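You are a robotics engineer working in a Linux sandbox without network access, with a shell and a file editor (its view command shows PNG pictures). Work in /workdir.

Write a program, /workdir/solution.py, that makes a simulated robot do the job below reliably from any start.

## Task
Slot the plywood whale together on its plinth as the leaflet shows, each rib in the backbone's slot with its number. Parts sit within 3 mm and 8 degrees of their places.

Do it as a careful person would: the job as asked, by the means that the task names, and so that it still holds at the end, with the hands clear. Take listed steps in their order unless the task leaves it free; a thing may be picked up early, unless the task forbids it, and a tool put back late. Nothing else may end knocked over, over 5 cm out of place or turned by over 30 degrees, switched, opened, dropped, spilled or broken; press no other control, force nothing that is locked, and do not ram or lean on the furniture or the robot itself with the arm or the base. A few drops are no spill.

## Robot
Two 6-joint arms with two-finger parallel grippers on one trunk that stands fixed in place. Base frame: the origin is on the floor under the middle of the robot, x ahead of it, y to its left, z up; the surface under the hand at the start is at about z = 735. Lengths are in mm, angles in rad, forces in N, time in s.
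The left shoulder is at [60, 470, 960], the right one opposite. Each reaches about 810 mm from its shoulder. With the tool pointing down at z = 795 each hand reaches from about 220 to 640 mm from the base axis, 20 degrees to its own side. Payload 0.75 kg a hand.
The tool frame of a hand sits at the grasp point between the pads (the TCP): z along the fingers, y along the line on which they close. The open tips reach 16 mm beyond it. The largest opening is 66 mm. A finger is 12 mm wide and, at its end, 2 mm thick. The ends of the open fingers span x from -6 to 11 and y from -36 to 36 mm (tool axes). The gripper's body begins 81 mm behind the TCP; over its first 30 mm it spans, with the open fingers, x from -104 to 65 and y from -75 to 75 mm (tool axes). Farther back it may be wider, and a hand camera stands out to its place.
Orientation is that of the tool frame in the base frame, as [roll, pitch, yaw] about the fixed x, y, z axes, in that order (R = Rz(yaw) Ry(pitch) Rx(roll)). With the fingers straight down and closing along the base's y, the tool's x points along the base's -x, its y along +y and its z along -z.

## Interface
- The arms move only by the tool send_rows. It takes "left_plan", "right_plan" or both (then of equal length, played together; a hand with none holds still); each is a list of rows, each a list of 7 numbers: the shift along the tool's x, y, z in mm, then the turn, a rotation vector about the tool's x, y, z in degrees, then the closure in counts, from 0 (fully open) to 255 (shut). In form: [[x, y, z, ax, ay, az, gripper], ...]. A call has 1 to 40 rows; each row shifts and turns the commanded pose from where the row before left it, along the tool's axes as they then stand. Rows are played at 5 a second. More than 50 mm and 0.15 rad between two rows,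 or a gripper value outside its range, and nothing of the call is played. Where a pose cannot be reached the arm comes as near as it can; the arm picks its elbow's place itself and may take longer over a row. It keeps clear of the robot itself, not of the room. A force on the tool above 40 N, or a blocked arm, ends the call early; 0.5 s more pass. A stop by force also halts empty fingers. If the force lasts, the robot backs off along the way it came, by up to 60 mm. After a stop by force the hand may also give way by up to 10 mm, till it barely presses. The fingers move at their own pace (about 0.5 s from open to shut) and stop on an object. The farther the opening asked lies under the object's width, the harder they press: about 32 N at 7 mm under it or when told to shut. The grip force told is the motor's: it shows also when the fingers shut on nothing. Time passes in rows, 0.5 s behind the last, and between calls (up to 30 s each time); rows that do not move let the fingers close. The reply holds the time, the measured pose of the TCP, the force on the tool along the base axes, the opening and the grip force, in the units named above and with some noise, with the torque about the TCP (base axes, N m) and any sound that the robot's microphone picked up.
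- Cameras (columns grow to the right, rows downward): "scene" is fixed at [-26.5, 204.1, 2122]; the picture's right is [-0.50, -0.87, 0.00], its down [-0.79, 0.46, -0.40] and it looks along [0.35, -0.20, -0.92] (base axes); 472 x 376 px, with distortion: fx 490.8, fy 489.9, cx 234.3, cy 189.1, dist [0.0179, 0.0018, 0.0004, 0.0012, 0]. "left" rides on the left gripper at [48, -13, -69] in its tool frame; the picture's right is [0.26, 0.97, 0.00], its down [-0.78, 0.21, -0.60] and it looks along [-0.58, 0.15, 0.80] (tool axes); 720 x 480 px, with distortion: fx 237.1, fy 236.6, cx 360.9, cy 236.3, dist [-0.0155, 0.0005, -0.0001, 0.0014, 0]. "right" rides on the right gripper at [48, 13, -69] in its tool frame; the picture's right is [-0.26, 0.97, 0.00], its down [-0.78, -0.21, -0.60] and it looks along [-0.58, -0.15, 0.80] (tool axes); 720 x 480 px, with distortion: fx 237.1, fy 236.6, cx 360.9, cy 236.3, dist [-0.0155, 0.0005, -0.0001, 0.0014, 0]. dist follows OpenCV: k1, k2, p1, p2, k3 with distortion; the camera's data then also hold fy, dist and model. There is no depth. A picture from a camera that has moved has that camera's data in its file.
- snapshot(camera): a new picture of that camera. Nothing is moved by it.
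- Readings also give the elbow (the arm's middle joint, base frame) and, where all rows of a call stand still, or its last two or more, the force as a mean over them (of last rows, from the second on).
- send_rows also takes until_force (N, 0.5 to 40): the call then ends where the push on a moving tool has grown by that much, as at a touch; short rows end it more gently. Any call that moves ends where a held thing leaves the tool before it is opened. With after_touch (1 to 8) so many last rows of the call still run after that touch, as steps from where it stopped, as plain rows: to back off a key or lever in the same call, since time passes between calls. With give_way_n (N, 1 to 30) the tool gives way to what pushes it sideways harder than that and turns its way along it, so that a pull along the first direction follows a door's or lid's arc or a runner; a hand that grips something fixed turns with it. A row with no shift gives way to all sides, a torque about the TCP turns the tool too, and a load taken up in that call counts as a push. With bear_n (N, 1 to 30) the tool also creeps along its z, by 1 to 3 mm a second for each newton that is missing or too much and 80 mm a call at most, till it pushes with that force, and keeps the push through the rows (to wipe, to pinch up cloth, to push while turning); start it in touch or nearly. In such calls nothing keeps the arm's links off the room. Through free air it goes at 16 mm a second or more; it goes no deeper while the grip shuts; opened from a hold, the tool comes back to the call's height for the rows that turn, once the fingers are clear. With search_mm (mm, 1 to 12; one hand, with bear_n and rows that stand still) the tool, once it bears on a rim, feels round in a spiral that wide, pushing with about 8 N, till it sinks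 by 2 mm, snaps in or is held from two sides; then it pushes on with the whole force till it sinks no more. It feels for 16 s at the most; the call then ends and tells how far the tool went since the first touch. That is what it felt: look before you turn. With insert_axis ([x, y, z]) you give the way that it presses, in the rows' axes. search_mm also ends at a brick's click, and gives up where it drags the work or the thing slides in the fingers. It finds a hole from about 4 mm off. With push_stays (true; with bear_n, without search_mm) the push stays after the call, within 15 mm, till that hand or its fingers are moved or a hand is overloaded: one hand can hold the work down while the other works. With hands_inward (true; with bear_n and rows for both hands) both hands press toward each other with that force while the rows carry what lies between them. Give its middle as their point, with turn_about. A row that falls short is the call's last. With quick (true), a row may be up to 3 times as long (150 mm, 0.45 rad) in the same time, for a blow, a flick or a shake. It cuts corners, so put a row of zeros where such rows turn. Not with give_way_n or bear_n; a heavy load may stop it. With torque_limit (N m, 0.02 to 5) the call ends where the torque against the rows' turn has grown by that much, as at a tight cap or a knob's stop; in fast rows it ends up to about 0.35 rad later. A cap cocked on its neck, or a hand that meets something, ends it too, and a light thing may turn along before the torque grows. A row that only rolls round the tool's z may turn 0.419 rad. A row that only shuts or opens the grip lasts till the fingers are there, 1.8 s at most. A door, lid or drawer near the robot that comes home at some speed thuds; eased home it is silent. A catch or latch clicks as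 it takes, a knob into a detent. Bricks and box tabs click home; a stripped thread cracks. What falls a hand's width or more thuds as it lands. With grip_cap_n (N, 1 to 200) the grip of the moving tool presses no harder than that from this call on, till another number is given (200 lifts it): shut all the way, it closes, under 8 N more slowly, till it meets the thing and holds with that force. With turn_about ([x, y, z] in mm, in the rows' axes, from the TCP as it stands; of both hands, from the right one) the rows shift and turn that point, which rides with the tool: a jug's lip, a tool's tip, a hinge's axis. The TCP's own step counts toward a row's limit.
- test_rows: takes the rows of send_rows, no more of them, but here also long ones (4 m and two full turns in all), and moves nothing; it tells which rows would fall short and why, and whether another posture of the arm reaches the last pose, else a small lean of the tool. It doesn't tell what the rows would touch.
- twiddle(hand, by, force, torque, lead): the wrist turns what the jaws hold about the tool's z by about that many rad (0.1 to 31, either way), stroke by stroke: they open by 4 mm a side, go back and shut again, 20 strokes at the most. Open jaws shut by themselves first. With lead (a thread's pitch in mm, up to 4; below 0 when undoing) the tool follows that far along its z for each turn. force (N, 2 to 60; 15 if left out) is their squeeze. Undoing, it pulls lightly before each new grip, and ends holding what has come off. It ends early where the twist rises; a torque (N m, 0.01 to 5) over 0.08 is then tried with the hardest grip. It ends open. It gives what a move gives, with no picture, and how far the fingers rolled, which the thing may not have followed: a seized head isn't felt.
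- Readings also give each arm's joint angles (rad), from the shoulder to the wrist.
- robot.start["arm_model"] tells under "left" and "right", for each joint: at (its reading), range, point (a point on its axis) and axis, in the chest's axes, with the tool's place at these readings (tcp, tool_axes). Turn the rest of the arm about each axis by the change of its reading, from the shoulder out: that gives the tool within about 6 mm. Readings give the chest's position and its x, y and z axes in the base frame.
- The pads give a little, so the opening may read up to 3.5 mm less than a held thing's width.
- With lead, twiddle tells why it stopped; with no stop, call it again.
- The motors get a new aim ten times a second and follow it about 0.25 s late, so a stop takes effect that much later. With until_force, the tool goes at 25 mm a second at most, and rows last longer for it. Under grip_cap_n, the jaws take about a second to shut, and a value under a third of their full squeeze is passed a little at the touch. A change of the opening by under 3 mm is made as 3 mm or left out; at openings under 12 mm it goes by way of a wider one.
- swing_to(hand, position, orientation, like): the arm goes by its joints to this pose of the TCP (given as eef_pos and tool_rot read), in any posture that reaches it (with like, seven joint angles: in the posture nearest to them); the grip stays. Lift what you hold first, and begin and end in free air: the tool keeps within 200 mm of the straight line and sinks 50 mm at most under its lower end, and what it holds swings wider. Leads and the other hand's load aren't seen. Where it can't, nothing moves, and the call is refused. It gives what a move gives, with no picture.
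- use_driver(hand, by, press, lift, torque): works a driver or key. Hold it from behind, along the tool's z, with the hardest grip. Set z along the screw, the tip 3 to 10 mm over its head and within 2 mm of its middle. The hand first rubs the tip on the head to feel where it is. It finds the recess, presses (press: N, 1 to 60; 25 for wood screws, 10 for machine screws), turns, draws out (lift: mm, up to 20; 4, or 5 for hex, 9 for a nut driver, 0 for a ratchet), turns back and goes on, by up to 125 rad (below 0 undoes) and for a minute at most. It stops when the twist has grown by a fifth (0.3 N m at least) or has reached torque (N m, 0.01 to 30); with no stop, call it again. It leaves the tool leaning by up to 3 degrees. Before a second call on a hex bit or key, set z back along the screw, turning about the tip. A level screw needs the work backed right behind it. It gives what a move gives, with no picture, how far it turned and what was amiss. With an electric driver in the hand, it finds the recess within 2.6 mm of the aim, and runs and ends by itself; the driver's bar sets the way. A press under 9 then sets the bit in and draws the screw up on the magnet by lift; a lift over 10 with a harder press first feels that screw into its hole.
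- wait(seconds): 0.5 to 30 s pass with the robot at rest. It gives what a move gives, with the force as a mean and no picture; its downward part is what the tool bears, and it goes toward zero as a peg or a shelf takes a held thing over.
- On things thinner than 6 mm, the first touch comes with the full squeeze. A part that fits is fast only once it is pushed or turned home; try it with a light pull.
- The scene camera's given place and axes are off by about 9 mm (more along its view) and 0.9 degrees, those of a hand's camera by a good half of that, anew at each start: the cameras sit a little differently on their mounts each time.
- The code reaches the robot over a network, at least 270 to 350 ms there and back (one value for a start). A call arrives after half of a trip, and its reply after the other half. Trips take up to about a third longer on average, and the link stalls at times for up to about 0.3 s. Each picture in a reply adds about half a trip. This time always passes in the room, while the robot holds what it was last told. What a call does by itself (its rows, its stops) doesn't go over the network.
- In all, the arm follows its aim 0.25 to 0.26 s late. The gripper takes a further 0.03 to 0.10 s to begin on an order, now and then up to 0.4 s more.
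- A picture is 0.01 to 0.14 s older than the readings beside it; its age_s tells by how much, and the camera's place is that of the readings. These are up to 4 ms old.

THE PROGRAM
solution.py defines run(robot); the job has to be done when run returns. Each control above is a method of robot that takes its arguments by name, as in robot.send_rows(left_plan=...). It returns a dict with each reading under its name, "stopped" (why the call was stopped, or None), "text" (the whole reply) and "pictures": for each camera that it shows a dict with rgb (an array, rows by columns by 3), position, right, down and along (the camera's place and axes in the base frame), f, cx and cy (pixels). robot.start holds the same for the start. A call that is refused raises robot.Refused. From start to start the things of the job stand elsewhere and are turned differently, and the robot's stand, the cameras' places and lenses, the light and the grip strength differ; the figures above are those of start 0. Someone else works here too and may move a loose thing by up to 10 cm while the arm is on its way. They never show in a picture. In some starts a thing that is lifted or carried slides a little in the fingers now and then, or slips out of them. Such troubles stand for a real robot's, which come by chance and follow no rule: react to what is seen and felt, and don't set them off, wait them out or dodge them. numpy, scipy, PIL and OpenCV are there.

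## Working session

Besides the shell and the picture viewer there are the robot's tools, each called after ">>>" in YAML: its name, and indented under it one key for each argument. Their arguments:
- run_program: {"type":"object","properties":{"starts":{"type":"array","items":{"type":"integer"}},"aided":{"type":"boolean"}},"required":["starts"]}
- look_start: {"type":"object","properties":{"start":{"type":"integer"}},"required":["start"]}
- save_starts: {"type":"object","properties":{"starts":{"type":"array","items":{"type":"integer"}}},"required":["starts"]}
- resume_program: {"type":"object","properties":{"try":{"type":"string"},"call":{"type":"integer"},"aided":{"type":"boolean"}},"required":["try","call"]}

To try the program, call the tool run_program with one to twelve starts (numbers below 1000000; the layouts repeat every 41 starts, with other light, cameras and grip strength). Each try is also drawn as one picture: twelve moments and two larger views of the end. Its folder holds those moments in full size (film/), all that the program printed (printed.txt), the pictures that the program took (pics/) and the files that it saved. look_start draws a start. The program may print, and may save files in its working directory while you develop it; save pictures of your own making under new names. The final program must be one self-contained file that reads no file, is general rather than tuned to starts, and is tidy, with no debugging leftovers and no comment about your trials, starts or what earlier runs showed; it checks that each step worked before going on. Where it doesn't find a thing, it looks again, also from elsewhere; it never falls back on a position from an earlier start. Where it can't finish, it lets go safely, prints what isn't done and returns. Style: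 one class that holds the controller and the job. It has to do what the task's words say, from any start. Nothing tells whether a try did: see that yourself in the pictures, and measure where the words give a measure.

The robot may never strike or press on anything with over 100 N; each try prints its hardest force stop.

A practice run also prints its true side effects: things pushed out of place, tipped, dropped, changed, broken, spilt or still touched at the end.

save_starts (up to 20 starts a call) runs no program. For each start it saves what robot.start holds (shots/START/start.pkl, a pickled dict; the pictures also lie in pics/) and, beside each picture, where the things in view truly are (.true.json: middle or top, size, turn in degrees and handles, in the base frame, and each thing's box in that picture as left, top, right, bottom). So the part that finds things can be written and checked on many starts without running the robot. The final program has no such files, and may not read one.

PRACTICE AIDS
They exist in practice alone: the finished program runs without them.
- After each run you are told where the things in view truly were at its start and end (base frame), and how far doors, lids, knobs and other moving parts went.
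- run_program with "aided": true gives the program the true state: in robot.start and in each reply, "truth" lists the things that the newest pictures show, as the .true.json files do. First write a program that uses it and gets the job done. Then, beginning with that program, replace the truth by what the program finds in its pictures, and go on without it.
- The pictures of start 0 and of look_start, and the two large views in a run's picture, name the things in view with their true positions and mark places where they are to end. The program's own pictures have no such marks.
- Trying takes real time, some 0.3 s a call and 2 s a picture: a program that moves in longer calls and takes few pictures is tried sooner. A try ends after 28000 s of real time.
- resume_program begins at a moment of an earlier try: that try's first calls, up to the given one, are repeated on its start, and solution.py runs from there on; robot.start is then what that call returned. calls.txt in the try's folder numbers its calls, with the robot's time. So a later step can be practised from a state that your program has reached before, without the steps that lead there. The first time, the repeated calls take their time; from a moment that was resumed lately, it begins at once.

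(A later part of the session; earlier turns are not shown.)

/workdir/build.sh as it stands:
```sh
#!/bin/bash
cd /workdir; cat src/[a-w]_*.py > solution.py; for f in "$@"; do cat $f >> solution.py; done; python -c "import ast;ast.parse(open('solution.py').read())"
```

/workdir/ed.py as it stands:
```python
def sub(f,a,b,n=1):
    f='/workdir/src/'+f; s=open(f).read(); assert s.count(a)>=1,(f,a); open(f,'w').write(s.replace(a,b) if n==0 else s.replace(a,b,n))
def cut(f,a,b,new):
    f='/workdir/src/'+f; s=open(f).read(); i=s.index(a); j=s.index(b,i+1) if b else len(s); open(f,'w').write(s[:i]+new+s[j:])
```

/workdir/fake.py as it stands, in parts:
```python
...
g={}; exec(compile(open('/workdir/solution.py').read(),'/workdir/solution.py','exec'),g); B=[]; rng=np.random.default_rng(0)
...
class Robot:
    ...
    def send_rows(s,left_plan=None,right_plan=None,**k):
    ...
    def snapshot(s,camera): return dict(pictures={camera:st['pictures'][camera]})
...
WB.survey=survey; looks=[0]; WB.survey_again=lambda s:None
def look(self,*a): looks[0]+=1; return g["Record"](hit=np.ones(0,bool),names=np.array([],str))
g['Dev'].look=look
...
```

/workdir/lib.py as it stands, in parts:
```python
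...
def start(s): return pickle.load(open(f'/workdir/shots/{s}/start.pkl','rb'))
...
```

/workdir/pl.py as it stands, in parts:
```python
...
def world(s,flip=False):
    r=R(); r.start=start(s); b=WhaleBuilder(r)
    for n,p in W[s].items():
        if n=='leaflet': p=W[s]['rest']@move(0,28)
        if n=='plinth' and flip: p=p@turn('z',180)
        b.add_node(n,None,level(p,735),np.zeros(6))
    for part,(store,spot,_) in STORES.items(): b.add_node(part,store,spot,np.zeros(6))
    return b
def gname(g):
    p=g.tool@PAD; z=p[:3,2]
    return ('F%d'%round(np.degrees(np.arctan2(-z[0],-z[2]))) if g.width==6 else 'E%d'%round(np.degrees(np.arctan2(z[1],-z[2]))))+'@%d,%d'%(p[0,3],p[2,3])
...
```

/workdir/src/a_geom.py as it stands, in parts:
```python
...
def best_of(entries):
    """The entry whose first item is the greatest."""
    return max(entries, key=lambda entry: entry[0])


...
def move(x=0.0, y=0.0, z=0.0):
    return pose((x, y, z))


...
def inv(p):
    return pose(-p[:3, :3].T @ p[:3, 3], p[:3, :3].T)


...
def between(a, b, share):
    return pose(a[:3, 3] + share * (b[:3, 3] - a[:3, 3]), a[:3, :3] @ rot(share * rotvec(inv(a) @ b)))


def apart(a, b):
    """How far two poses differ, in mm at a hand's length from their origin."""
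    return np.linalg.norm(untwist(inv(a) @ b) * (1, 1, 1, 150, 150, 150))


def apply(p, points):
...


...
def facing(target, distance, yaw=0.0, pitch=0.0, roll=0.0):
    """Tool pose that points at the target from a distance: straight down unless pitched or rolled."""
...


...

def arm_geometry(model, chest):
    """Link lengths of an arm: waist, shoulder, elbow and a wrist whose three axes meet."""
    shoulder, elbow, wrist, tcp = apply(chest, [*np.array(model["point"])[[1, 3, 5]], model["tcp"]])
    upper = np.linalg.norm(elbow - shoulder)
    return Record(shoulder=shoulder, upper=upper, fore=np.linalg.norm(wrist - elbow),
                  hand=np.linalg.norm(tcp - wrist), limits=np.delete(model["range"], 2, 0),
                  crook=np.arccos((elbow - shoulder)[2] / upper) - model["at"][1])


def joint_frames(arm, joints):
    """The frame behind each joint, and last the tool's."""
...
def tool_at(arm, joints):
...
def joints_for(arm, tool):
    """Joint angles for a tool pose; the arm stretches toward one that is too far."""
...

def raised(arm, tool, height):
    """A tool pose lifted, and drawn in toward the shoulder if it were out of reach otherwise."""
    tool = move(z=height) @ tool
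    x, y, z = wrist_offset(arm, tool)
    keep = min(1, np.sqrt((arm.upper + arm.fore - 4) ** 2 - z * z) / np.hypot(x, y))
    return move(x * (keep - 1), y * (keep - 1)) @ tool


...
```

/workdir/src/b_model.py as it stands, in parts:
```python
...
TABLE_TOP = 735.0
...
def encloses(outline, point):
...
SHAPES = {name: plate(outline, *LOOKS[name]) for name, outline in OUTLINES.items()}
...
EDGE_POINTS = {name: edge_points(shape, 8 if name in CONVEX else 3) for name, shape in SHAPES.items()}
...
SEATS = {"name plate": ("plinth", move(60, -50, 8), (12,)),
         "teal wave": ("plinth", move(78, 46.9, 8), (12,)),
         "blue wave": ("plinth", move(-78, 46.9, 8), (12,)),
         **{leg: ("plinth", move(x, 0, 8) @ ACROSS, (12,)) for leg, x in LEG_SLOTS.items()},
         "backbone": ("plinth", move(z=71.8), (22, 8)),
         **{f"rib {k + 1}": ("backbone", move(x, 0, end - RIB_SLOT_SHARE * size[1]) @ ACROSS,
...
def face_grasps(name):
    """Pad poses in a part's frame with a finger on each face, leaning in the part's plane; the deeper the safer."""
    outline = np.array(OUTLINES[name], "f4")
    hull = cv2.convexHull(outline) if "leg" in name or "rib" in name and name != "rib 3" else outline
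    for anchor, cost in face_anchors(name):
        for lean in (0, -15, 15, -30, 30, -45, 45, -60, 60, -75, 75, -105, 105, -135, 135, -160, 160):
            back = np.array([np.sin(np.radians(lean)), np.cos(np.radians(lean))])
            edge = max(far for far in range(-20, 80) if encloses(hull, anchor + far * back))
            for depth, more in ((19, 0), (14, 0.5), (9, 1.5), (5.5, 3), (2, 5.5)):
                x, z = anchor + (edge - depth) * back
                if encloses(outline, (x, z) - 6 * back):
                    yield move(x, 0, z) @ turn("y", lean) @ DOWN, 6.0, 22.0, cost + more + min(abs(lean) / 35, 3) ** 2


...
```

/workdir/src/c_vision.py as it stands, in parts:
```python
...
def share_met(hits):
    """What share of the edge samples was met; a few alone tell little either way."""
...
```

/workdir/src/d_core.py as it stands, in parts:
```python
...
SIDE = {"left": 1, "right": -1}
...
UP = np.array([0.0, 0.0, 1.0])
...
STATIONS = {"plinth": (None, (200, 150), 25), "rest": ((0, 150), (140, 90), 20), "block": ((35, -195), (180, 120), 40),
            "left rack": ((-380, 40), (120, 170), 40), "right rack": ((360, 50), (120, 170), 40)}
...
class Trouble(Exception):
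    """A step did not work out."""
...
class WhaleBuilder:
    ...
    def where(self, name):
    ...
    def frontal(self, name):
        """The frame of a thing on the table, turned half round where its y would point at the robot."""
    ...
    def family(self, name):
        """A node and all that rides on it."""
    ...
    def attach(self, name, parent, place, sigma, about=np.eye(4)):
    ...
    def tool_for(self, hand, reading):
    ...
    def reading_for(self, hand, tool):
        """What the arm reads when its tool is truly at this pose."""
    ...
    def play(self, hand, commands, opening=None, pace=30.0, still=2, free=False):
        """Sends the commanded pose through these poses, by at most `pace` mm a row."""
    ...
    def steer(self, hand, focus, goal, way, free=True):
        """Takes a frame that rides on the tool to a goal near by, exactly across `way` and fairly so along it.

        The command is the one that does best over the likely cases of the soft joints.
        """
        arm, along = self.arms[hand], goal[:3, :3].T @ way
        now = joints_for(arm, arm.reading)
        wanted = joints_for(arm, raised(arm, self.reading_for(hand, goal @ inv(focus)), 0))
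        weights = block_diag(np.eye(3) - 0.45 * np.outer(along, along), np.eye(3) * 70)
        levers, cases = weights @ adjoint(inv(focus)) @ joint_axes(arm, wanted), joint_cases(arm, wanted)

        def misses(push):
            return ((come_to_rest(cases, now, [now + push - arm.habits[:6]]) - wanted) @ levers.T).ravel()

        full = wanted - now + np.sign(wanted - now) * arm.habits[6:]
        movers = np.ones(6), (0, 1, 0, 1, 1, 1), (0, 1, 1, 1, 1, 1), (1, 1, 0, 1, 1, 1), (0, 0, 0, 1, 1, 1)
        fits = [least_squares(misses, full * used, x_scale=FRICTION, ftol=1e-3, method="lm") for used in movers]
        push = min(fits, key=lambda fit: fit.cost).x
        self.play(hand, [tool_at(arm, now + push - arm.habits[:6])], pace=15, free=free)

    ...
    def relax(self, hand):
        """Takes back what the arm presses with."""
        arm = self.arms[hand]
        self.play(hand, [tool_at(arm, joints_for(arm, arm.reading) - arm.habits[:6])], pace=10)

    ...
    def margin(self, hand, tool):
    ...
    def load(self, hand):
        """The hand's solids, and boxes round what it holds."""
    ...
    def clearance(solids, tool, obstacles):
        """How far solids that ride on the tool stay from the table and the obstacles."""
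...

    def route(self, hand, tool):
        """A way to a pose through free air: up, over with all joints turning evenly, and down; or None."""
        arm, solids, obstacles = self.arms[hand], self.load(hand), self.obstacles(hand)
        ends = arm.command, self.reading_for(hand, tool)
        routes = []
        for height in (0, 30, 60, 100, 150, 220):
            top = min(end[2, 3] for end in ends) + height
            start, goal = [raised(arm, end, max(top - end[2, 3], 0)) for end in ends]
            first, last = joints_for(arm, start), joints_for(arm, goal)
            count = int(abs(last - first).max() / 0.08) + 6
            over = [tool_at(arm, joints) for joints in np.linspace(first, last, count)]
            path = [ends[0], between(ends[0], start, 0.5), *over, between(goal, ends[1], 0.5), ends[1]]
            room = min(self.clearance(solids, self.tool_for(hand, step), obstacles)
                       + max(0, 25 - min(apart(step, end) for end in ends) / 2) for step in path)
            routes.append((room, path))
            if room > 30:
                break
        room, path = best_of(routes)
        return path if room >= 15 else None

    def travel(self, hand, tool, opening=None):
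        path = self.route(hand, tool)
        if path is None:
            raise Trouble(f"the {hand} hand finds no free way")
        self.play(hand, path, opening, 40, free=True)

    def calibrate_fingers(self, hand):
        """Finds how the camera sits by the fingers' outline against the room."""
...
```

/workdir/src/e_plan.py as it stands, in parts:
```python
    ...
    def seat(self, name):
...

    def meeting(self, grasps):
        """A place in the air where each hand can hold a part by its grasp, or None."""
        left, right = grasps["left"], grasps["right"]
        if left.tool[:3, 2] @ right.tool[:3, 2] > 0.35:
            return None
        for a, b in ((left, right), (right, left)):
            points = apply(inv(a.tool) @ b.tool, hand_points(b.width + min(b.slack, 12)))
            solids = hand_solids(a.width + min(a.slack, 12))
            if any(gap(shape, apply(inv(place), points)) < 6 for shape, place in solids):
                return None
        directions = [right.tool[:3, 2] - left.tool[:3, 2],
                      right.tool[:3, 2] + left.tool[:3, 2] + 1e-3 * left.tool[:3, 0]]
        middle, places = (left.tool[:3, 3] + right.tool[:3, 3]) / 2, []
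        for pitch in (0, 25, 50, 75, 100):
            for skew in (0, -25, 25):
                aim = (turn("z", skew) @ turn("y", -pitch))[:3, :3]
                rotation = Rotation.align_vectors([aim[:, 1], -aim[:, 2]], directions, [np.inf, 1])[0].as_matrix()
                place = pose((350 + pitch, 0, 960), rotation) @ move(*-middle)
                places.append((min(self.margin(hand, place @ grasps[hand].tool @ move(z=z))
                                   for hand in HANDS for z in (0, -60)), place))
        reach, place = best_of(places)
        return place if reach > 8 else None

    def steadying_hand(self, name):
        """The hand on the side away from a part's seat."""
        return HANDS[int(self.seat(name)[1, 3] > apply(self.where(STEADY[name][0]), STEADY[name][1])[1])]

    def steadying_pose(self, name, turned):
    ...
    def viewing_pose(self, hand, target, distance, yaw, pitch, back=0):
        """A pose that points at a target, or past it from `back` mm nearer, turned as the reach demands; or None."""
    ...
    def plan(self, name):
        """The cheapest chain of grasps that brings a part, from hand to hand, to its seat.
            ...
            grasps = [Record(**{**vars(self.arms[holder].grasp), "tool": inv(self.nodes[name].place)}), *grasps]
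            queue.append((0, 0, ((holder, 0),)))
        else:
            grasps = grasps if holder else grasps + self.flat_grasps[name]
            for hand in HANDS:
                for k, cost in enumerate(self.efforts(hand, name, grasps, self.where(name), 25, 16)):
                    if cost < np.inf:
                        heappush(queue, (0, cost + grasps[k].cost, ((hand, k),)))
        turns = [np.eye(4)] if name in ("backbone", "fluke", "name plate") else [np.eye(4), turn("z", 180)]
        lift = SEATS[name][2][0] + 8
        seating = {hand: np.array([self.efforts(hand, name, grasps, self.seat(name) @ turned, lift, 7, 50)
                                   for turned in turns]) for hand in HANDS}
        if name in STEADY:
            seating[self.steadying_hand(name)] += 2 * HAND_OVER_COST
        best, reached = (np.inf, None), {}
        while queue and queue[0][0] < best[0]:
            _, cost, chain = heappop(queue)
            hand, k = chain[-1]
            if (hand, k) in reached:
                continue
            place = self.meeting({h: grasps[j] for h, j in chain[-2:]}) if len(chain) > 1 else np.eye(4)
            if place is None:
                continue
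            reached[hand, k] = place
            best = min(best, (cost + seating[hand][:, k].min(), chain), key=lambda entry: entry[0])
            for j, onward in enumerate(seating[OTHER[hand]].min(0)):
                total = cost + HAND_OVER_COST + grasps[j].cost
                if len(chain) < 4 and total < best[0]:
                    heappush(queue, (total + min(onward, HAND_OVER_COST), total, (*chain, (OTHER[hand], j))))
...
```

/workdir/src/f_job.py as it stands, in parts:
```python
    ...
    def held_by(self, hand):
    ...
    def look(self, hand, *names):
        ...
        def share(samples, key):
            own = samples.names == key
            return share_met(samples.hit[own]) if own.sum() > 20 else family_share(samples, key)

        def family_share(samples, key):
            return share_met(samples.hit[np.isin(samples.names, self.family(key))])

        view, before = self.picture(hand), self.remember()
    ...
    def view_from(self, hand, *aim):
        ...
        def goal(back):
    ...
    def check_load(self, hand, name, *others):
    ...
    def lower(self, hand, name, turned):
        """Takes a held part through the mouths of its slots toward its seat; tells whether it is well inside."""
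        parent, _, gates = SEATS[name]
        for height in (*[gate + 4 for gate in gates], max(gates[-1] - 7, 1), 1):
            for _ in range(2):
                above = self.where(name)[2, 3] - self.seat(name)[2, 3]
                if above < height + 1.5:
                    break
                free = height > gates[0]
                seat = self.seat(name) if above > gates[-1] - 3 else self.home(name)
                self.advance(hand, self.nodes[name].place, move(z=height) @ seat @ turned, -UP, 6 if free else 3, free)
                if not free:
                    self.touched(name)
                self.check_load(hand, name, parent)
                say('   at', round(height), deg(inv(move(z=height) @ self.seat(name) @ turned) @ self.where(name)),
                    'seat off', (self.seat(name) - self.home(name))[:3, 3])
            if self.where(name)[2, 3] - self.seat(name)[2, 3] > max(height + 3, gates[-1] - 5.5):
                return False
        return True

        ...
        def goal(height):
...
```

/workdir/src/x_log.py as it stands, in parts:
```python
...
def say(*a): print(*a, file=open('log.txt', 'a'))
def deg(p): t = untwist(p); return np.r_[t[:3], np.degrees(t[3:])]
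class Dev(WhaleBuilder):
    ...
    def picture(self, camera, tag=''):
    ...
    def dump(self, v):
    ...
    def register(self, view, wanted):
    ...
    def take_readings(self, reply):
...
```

```bash
cd /workdir && export OMP_NUM_THREADS=1 && python - <<'E'
from ed import *
sub('f_job.py','''            own = samples.names == key
            return share_met(samples.hit[own]) if own.sum() > 20 else family_share(samples, key)
''','''            own = samples.telling & (samples.names == key)
            return share_met(samples.hit[own]) if own.sum() > 20 else family_share(samples, key)
''')
sub('f_job.py','''            return share_met(samples.hit[np.isin(samples.names, self.family(key))])
''','''            return share_met(samples.hit[samples.telling & np.isin(samples.names, self.family(key))])
''')
sub('a_geom.py','''def raised(arm, tool, height):''','''def within_limits(arm, joints):
    return np.clip(joints, arm.limits[:, 0] + 0.015, arm.limits[:, 1] - 0.015)


def link_room(arm, tool, points):
    """How far points that ride on the tool stay from the arm's own upper arm and forearm."""
    shoulder, elbow, wrist = [frame[:3, 3] for frame in joint_frames(arm, joints_for(arm, tool))[1:4]]
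    links = np.vstack([np.linspace(shoulder, elbow, 10), np.linspace(elbow, wrist, 10)])
    return np.linalg.norm(apply(tool, points) - links[:, None], axis=2).min(initial=np.inf) - LINK_RADIUS


def raised(arm, tool, height):''')
sub('a_geom.py','''def arm_geometry(''','''LINK_RADIUS = 55.0


def arm_geometry(''')
sub('d_core.py','''        self.play(hand, [tool_at(arm, now + push - arm.habits[:6])], pace=15, free=free)''',
'''        self.play(hand, [tool_at(arm, within_limits(arm, now + push - arm.habits[:6]))], pace=15, free=free)''')
sub('d_core.py','''[tool_at(arm, joints_for(arm, arm.reading) - arm.habits[:6])], pace=10)''','''[tool_at(arm, within_limits(arm, joints_for(arm, arm.reading) - arm.habits[:6]))], pace=10)''')
cut('d_core.py','    def route(','    def travel(','''    def route(self, hand, tool):
        """A way to a pose through free air: up, over with all joints turning evenly, and down; or None.

        Where a long load has no room to swing, the way bows toward the robot.
        """
        arm, solids, obstacles = self.arms[hand], self.load(hand), self.obstacles(hand)
        carried = np.vstack([np.zeros((0, 3)),
                             *[apply(self.nodes[name].place, EDGE_POINTS[name]) for name in self.held_by(hand)]])
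        ends = arm.command, self.reading_for(hand, tool)
        routes = []
        for bow, height in product((0, 70, 140), (0, 30, 60, 100, 150, 220)):
            top = min(end[2, 3] for end in ends) + height
            first, last = [within_limits(arm, joints_for(arm, raised(arm, end, max(top - end[2, 3], 0))))
                           for end in ends]
            over = [move(-bow * np.sin(np.pi * share)) @ tool_at(arm, first + share * (last - first))
                    for share in np.linspace(0, 1, int(abs(last - first).max() / 0.08) + 6)]
            path = [ends[0], between(ends[0], over[0], 0.5), *over, between(over[-1], ends[1], 0.5), ends[1]]
            room = min(min(self.clearance(solids, self.tool_for(hand, step), obstacles), link_room(arm, step, carried))
                       + max(0, 25 - min(apart(step, end) for end in ends) / 2) for step in path)
            routes.append((room - bow / 20, path))
            if room > 30:
                break
        room, path = best_of(routes)
        self.route_info = len(routes), round(room)  # dev
        return path if room >= 15 else None

''')
sub('e_plan.py','''    def meeting(self, grasps):''','''    def meeting(self, name, grasps):''')
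sub('e_plan.py','''self.meeting({h''','''self.meeting(name, {h''')
sub('e_plan.py','''                places.append((min(self.margin(hand, place @ grasps[hand].tool @ move(z=z))
                                   for hand in HANDS for z in (0, -60)), place))
        reach, place = best_of(places)
        return place if reach > 8 else None
''','''                places.append((min(self.margin(hand, place @ grasps[hand].tool @ move(z=z))
                                   for hand in HANDS for z in (0, -60)), place))
        for reach, place in sorted(places, key=lambda entry: -entry[0]):
            if reach > 8 and apply(place, SHAPES[name].points)[:, 2].min() > TABLE_TOP + 120 and all(
                    link_room(self.arms[hand], place @ grasp.tool, apply(inv(grasp.tool), EDGE_POINTS[name])) > 30
                    for hand, grasp in grasps.items()):
                return place
        return None
''')
sub('f_job.py','''            self.check_load(hand, name, parent)
            if self.lower(''','''            self.check_load(hand, name, parent)
            if self.margin(hand, goal(0) @ inv(self.nodes[name].place)) < -4:
                raise Trouble(f"the {name} has slid too far in the fingers")
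            if self.lower(''')
E
cat > t2.py <<'E'
from pl import *
for a in sys.argv[1:]:
    b=world(int(a.strip('f')),'f' in a); out=[]
    for name in list(SEATS)[:5]:
        b.nodes[name].parent=SEATS[name][0]; b.nodes[name].place=SEATS[name][1]
        if name=='name plate' and b.where('plinth')[0,3]>480:
            inward=-b.frontal('plinth')[:3,1]; room=(b.where('block')-b.where('plinth'))[:3,3]@inward-102
            b.nodes['plinth'].place=move(*(inward*min(max(room,3),30)))@b.where('plinth')
    def put(h,t): b.arms[h].command=b.arms[h].reading=t; b.nodes[h].place=t; b.arms[h].opening=6
    for h in HANDS: put(h,facing((300, SIDE[h] * 560, 1000), 0))
    name='backbone'; chain,turned=b.plan(name); h,g,_=chain[0]
    put(h,raised(b.arms[h],b.where(name)@g.tool,72)); b.attach(name,h,inv(g.tool),np.zeros(6))
    for h2,g2,place in chain[1:]:
        b.route(h,place@g.tool); out.append(b.route_info); put(h,facing((300, SIDE[h] * 560, 1000), 0)); h,g=h2,g2; put(h,place@g.tool); b.attach(name,h,inv(g.tool),np.zeros(6))
    t=raised(b.arms[h],move(z=22)@b.seat(name)@g.tool,70); b.route(h,t); out.append(b.route_info)
    put(h,t); b.route(h,facing((300, SIDE[h] * 560, 1000), 0))
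    print(a,[(h[0],gname(g)) for h,g,_ in chain],out,'park',b.route_info,flush=True)
E
(timeout 570 python t2.py 0 1 2 3 4 5 6 7 8 9 10 11 12 13 14 15 16 17 18 19 20 23 27 > /tmp/p1.txt &  timeout 560 python t2.py 24 0f 1f 2f 3f 4f 5f 6f 7f 8f 9f 10f 12f 13f 16f 17f 19f 20f > /tmp/p2.txt 2>&1; wait); cat /tmp/p1.txt /tmp/p2.txt
```

```text
0 [('r', 'E36@-52,32')] [(1, 31)] park (1, 40)
1 [('l', 'E54@-76,30')] [(1, 39)] park (4, 40)
2 [('r', 'E36@-28,32')] [(1, 32)] park (4, 40)
3 [('l', 'E54@-100,30')] [(1, 38)] park (4, 40)
4 [('l', 'E54@-76,30')] [(1, 36)] park (4, 40)
5 [('l', 'E45@-76,31')] [(1, 36)] park (4, 40)
6 [('l', 'F-15@-67,19')] [(3, 38)] park (1, 40)
7 [('l', 'E45@-76,31')] [(1, 40)] park (3, 40)
8 [('l', 'F0@-64,15')] [(1, 31)] park (4, 31)
9 [('l', 'E36@-76,32')] [(1, 40)] park (2, 38)
10 [('l', 'E54@-76,30')] [(1, 36)] park (1, 40)
11 [('l', 'E25@-76,33')] [(1, 36)] park (1, 40)
12 [('l', 'E45@-76,31')] [(1, 40)] park (3, 40)
13 [('r', 'E45@-28,31')] [(1, 34)] park (1, 35)
14 [('l', 'E25@-76,33')] [(1, 39)] park (4, 40)
15 [('l', 'F-15@-67,19')] [(1, 38)] park (1, 40)
16 [('l', 'E25@-76,33')] [(1, 38)] park (4, 40)
17 [('l', 'E54@-76,30')] [(1, 40)] park (4, 40)
18 [('l', 'E36@-76,32')] [(1, 32)] park (1, 32)
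19 [('l', 'E45@-76,31')] [(1, 31)] park (1, 36)
20 [('l', 'E25@-52,33')] [(1, 34)] park (1, 40)
23 [('l', 'F-15@-67,19')] [(1, 40)] park (1, 40)
27 [('r', 'E36@-4,32')] [(1, 33)] park (1, 40)
24 [('l', 'F0@-64,15')] [(12, 33)] park (1, 40)
0f [('l', 'F-60@-196,43'), ('r', 'F15@-62,14')] [(18, -161), (18, 19)] park (18, -4)
1f [('l', 'E54@-76,30'), ('r', 'E-25@-52,33')] [(4, 30), (4, 32)] park (1, 40)
2f [('l', 'F-60@-196,43'), ('r', 'F15@-62,14')] [(18, -155), (18, 29)] park (18, -5)
3f [('l', 'E45@-100,31'), ('r', 'E-36@-76,32')] [(4, 40), (5, 40)] park (1, 35)
4f [('l', 'E54@-76,30'), ('r', 'E-36@-52,32')] [(5, 40), (5, 40)] park (1, 40)
5f [('l', 'E45@-76,31'), ('r', 'E-36@-52,32')] [(4, 40), (5, 40)] park (3, 40)
6f [('l', 'E36@-52,32'), ('r', 'E-36@-76,32')] [(6, 40), (2, 40)] park (1, 37)
7f [('l', 'E45@-76,31'), ('r', 'F-75@-169,23')] [(6, 40), (18, -107)] park (18, -90)
8f [('l', 'F0@-40,15')] [(11, 36)] park (1, 40)
9f [('l', 'E36@-76,32'), ('r', 'E-36@-52,32')] [(3, 31), (4, 35)] park (1, 40)
10f [('l', 'E54@-76,30'), ('r', 'E-25@-52,33')] [(5, 40), (5, 40)] park (1, 40)
12f [('l', 'E45@-52,31'), ('r', 'E-36@-76,32')] [(6, 40), (2, 40)] park (1, 40)
13f [('r', 'E36@-28,32')] [(10, 28)] park (4, 36)
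16f [('l', 'E36@-76,32'), ('r', 'E-36@-52,32')] [(3, 31), (4, 36)] park (4, 40)
17f [('l', 'E45@-76,31'), ('r', 'F-75@-169,23')] [(6, 40), (18, -111)] park (18, -90)
19f [('l', 'E45@-100,31'), ('r', 'E-36@-76,32')] [(4, 40), (5, 40)] park (4, 40)
20f [('l', 'E25@-76,33'), ('r', 'F-75@-169,23')] [(6, 30), (18, -111)] park (18, -90)
```

```bash
cd /workdir && export OMP_NUM_THREADS=1 && python - <<'E'
from ed import *
sub('b_model.py','''                if encloses(outline, (x, z) - 6 * back):
''','''                if encloses(outline, (x, z) - 6 * back) and (name != "backbone" or x > -140):
''')
E
(timeout 570 python t2.py 0f 2f 7f 11f 14f 15f > /tmp/p1.txt &  timeout 560 python t2.py 17f 20f 18f 23f 27f > /tmp/p2.txt 2>&1; wait); cat /tmp/p1.txt /tmp/p2.txt
```

```text
0f [('l', 'E25@-100,33'), ('r', 'E-54@-76,30')] [(12, 36), (4, 40)] park (1, 37)
2f [('l', 'E45@-76,31'), ('r', 'E-36@-52,32')] [(4, 40), (5, 40)] park (4, 40)
7f [('l', 'E45@-76,31'), ('r', 'E-54@-100,30')] [(6, 40), (5, 30)] park (2, 40)
11f [('l', 'E36@-52,32'), ('r', 'E-36@-76,32')] [(3, 34), (5, 40)] park (4, 40)
14f [('l', 'E36@-76,32'), ('r', 'E-36@-52,32')] [(4, 40), (5, 40)] park (1, 40)
15f [('l', 'E36@-52,32'), ('r', 'E-36@-76,32')] [(3, 33), (5, 40)] park (4, 40)
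17f [('l', 'E45@-76,31'), ('r', 'E-45@-100,31')] [(3, 32), (5, 33)] park (2, 31)
20f [('l', 'E25@-76,33'), ('r', 'E-54@-100,30')] [(3, 40), (5, 40)] park (3, 40)
18f [('l', 'E36@-76,32'), ('r', 'E-36@-52,32')] [(4, 40), (5, 40)] park (4, 40)
23f [('l', 'F-15@-65,14')] [(12, 36)] park (1, 40)
27f [('r', 'E45@-28,31'), ('l', 'F160@-67,18'), ('r', 'F-15@-41,14')] [(6, 40), (1, 43), (6, 34)] park (1, 40)
```

```bash
cd /workdir && export OMP_NUM_THREADS=1 && cat > src/y_drop.py <<'E'

import zlib
_Dev = Dev
class Dev(_Dev):
    rng = None; drop = None; EXTRA = True
    def setup(self):
        if self.rng is None:
            self.rng = np.random.default_rng(zlib.crc32(self.robot.start["pictures"]["left"]["rgb"].tobytes()))
            self.victims = {n for k, n in enumerate(SEATS) if self.rng.random() < (0.5 if k < 3 else 0.3 if k < 6 else 0.22)}; say('victims', self.victims)
            self.given_up, self.tries = set(), Counter()
    def release(self, hand):
        r = self.robot.send_rows(**{hand + '_plan': [[0] * 6 + [max(self.arms[hand].grip - 60, 0) if self.arms[hand].grasp.width < 7 else 0]] * 4 + [[0] * 6 + [255]] * 3})
        self.take_readings(r); self.lost = self.held_by(hand)[0]
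        say('!! DROPPED', self.lost, self.where(self.lost)[:3, 3], 'opening', self.arms[hand].opening)
        raise Trouble('dropped on purpose')
    def pick(self, hand, name, grasp):
        self.setup(); super().pick(hand, name, grasp)
        if name in self.victims:
            self.victims.discard(name)
            if self.rng.random() < 0.6: self.release(hand)
            self.drop = hand
    def play(self, hand, commands, *a, **k):
        if self.drop == hand and len(commands) > 3:
            self.drop = None
            super().play(hand, commands[:max(2, int(self.rng.uniform(0.1, 0.8) * len(commands)))], *a, **k)
            self.release(hand)
        return super().play(hand, commands, *a, **k)
    def find_part(self, name):
        if getattr(self, 'lost', None) == name and self.EXTRA:
            self.lost = None; spot = apply(self.where(name), SHAPES[name].points.mean(0))[:2]; hand = HANDS[int(spot[1] < 0)]; ns = []
            for yaw, pitch in ((0, 10), (-75, 10), (-35, 35)):
                if self.viewing_pose(hand, (*spot, TABLE_TOP + 60), 150, yaw, pitch, 30) is None: continue
                self.view_from(hand, (*spot, TABLE_TOP + 60), 150, yaw, pitch, 30); v = self.picture(hand)
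                self.register(v, [t for s in STATIONS for t in self.family(s) if t not in self.missing]); self.dump(v); ns.append(v.n)
            truth = [t for t in self.robot.snapshot(camera=hand).get('truth', []) if np.linalg.norm(np.array(t.get('centre', (0, 0, 0)))[:2] - spot) < 200 and (t.get('tilt') or t['centre'][2] < 755) and 'plinth' not in t['name']]
            say('CASE', repr(name), ns, [(t['name'], t['centre'], t.get('yaw'), t.get('tilt')) for t in truth])
        super().find_part(name)
        say('FOUND', name, self.nodes[name].parent, deg(self.where(name)), 'tilt', np.degrees(np.arcsin(abs(self.where(name)[2, 1]))).round())
    def install(self, name):
        self.setup(); self.tries[name] += 1
        if self.tries[name] > 4 and name not in ('front leg', 'hind leg', 'backbone'):
            self.given_up.add(name); say('!! GIVEN UP', name); print('GIVEN UP', name); return
        super().install(name)
    def undone(self):
        return [n for n in super().undone() if n not in getattr(self, 'given_up', ())]
    def plan(self, name):
        if name == 'backbone' and self.where('plinth')[0, 1] < 0 and self.nodes[name].parent == 'rest':
            self.victims.discard(name)
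            self.grasps[name] = [g for g in self.grasps[name] if g.width > 7 and abs(g.tool[1, 2]) > 0.55]
        return super().plan(name)
import builtins
def print(*a, **k):
    if k or not str(a[0]).startswith('Trying'): builtins.print(*a, **k)
E
python - <<'E'
s=open('/workdir/fake.py').read()
s=s.replace('hit=np.ones(0,bool),','hit=np.ones(0,bool),telling=np.ones(0,bool),')
open('/workdir/fake.py','w').write(s)
E
./build.sh src/x_log.py; timeout 500 python fake.py 24 | tail; ./build.sh src/x_log.py src/y_drop.py; df -h /workdir | tail -1
```

```text
/tmp/fk24 1259 416 lat rms [0.52 0.45] z mean/sd 0.09 0.88 rot rms [0.22 0.27 0.17] max [0.78 0.89 0.65]
The whale is built.
calls 1603 looks [383]
/dev/vda        252G   24G   58G  30% /
```

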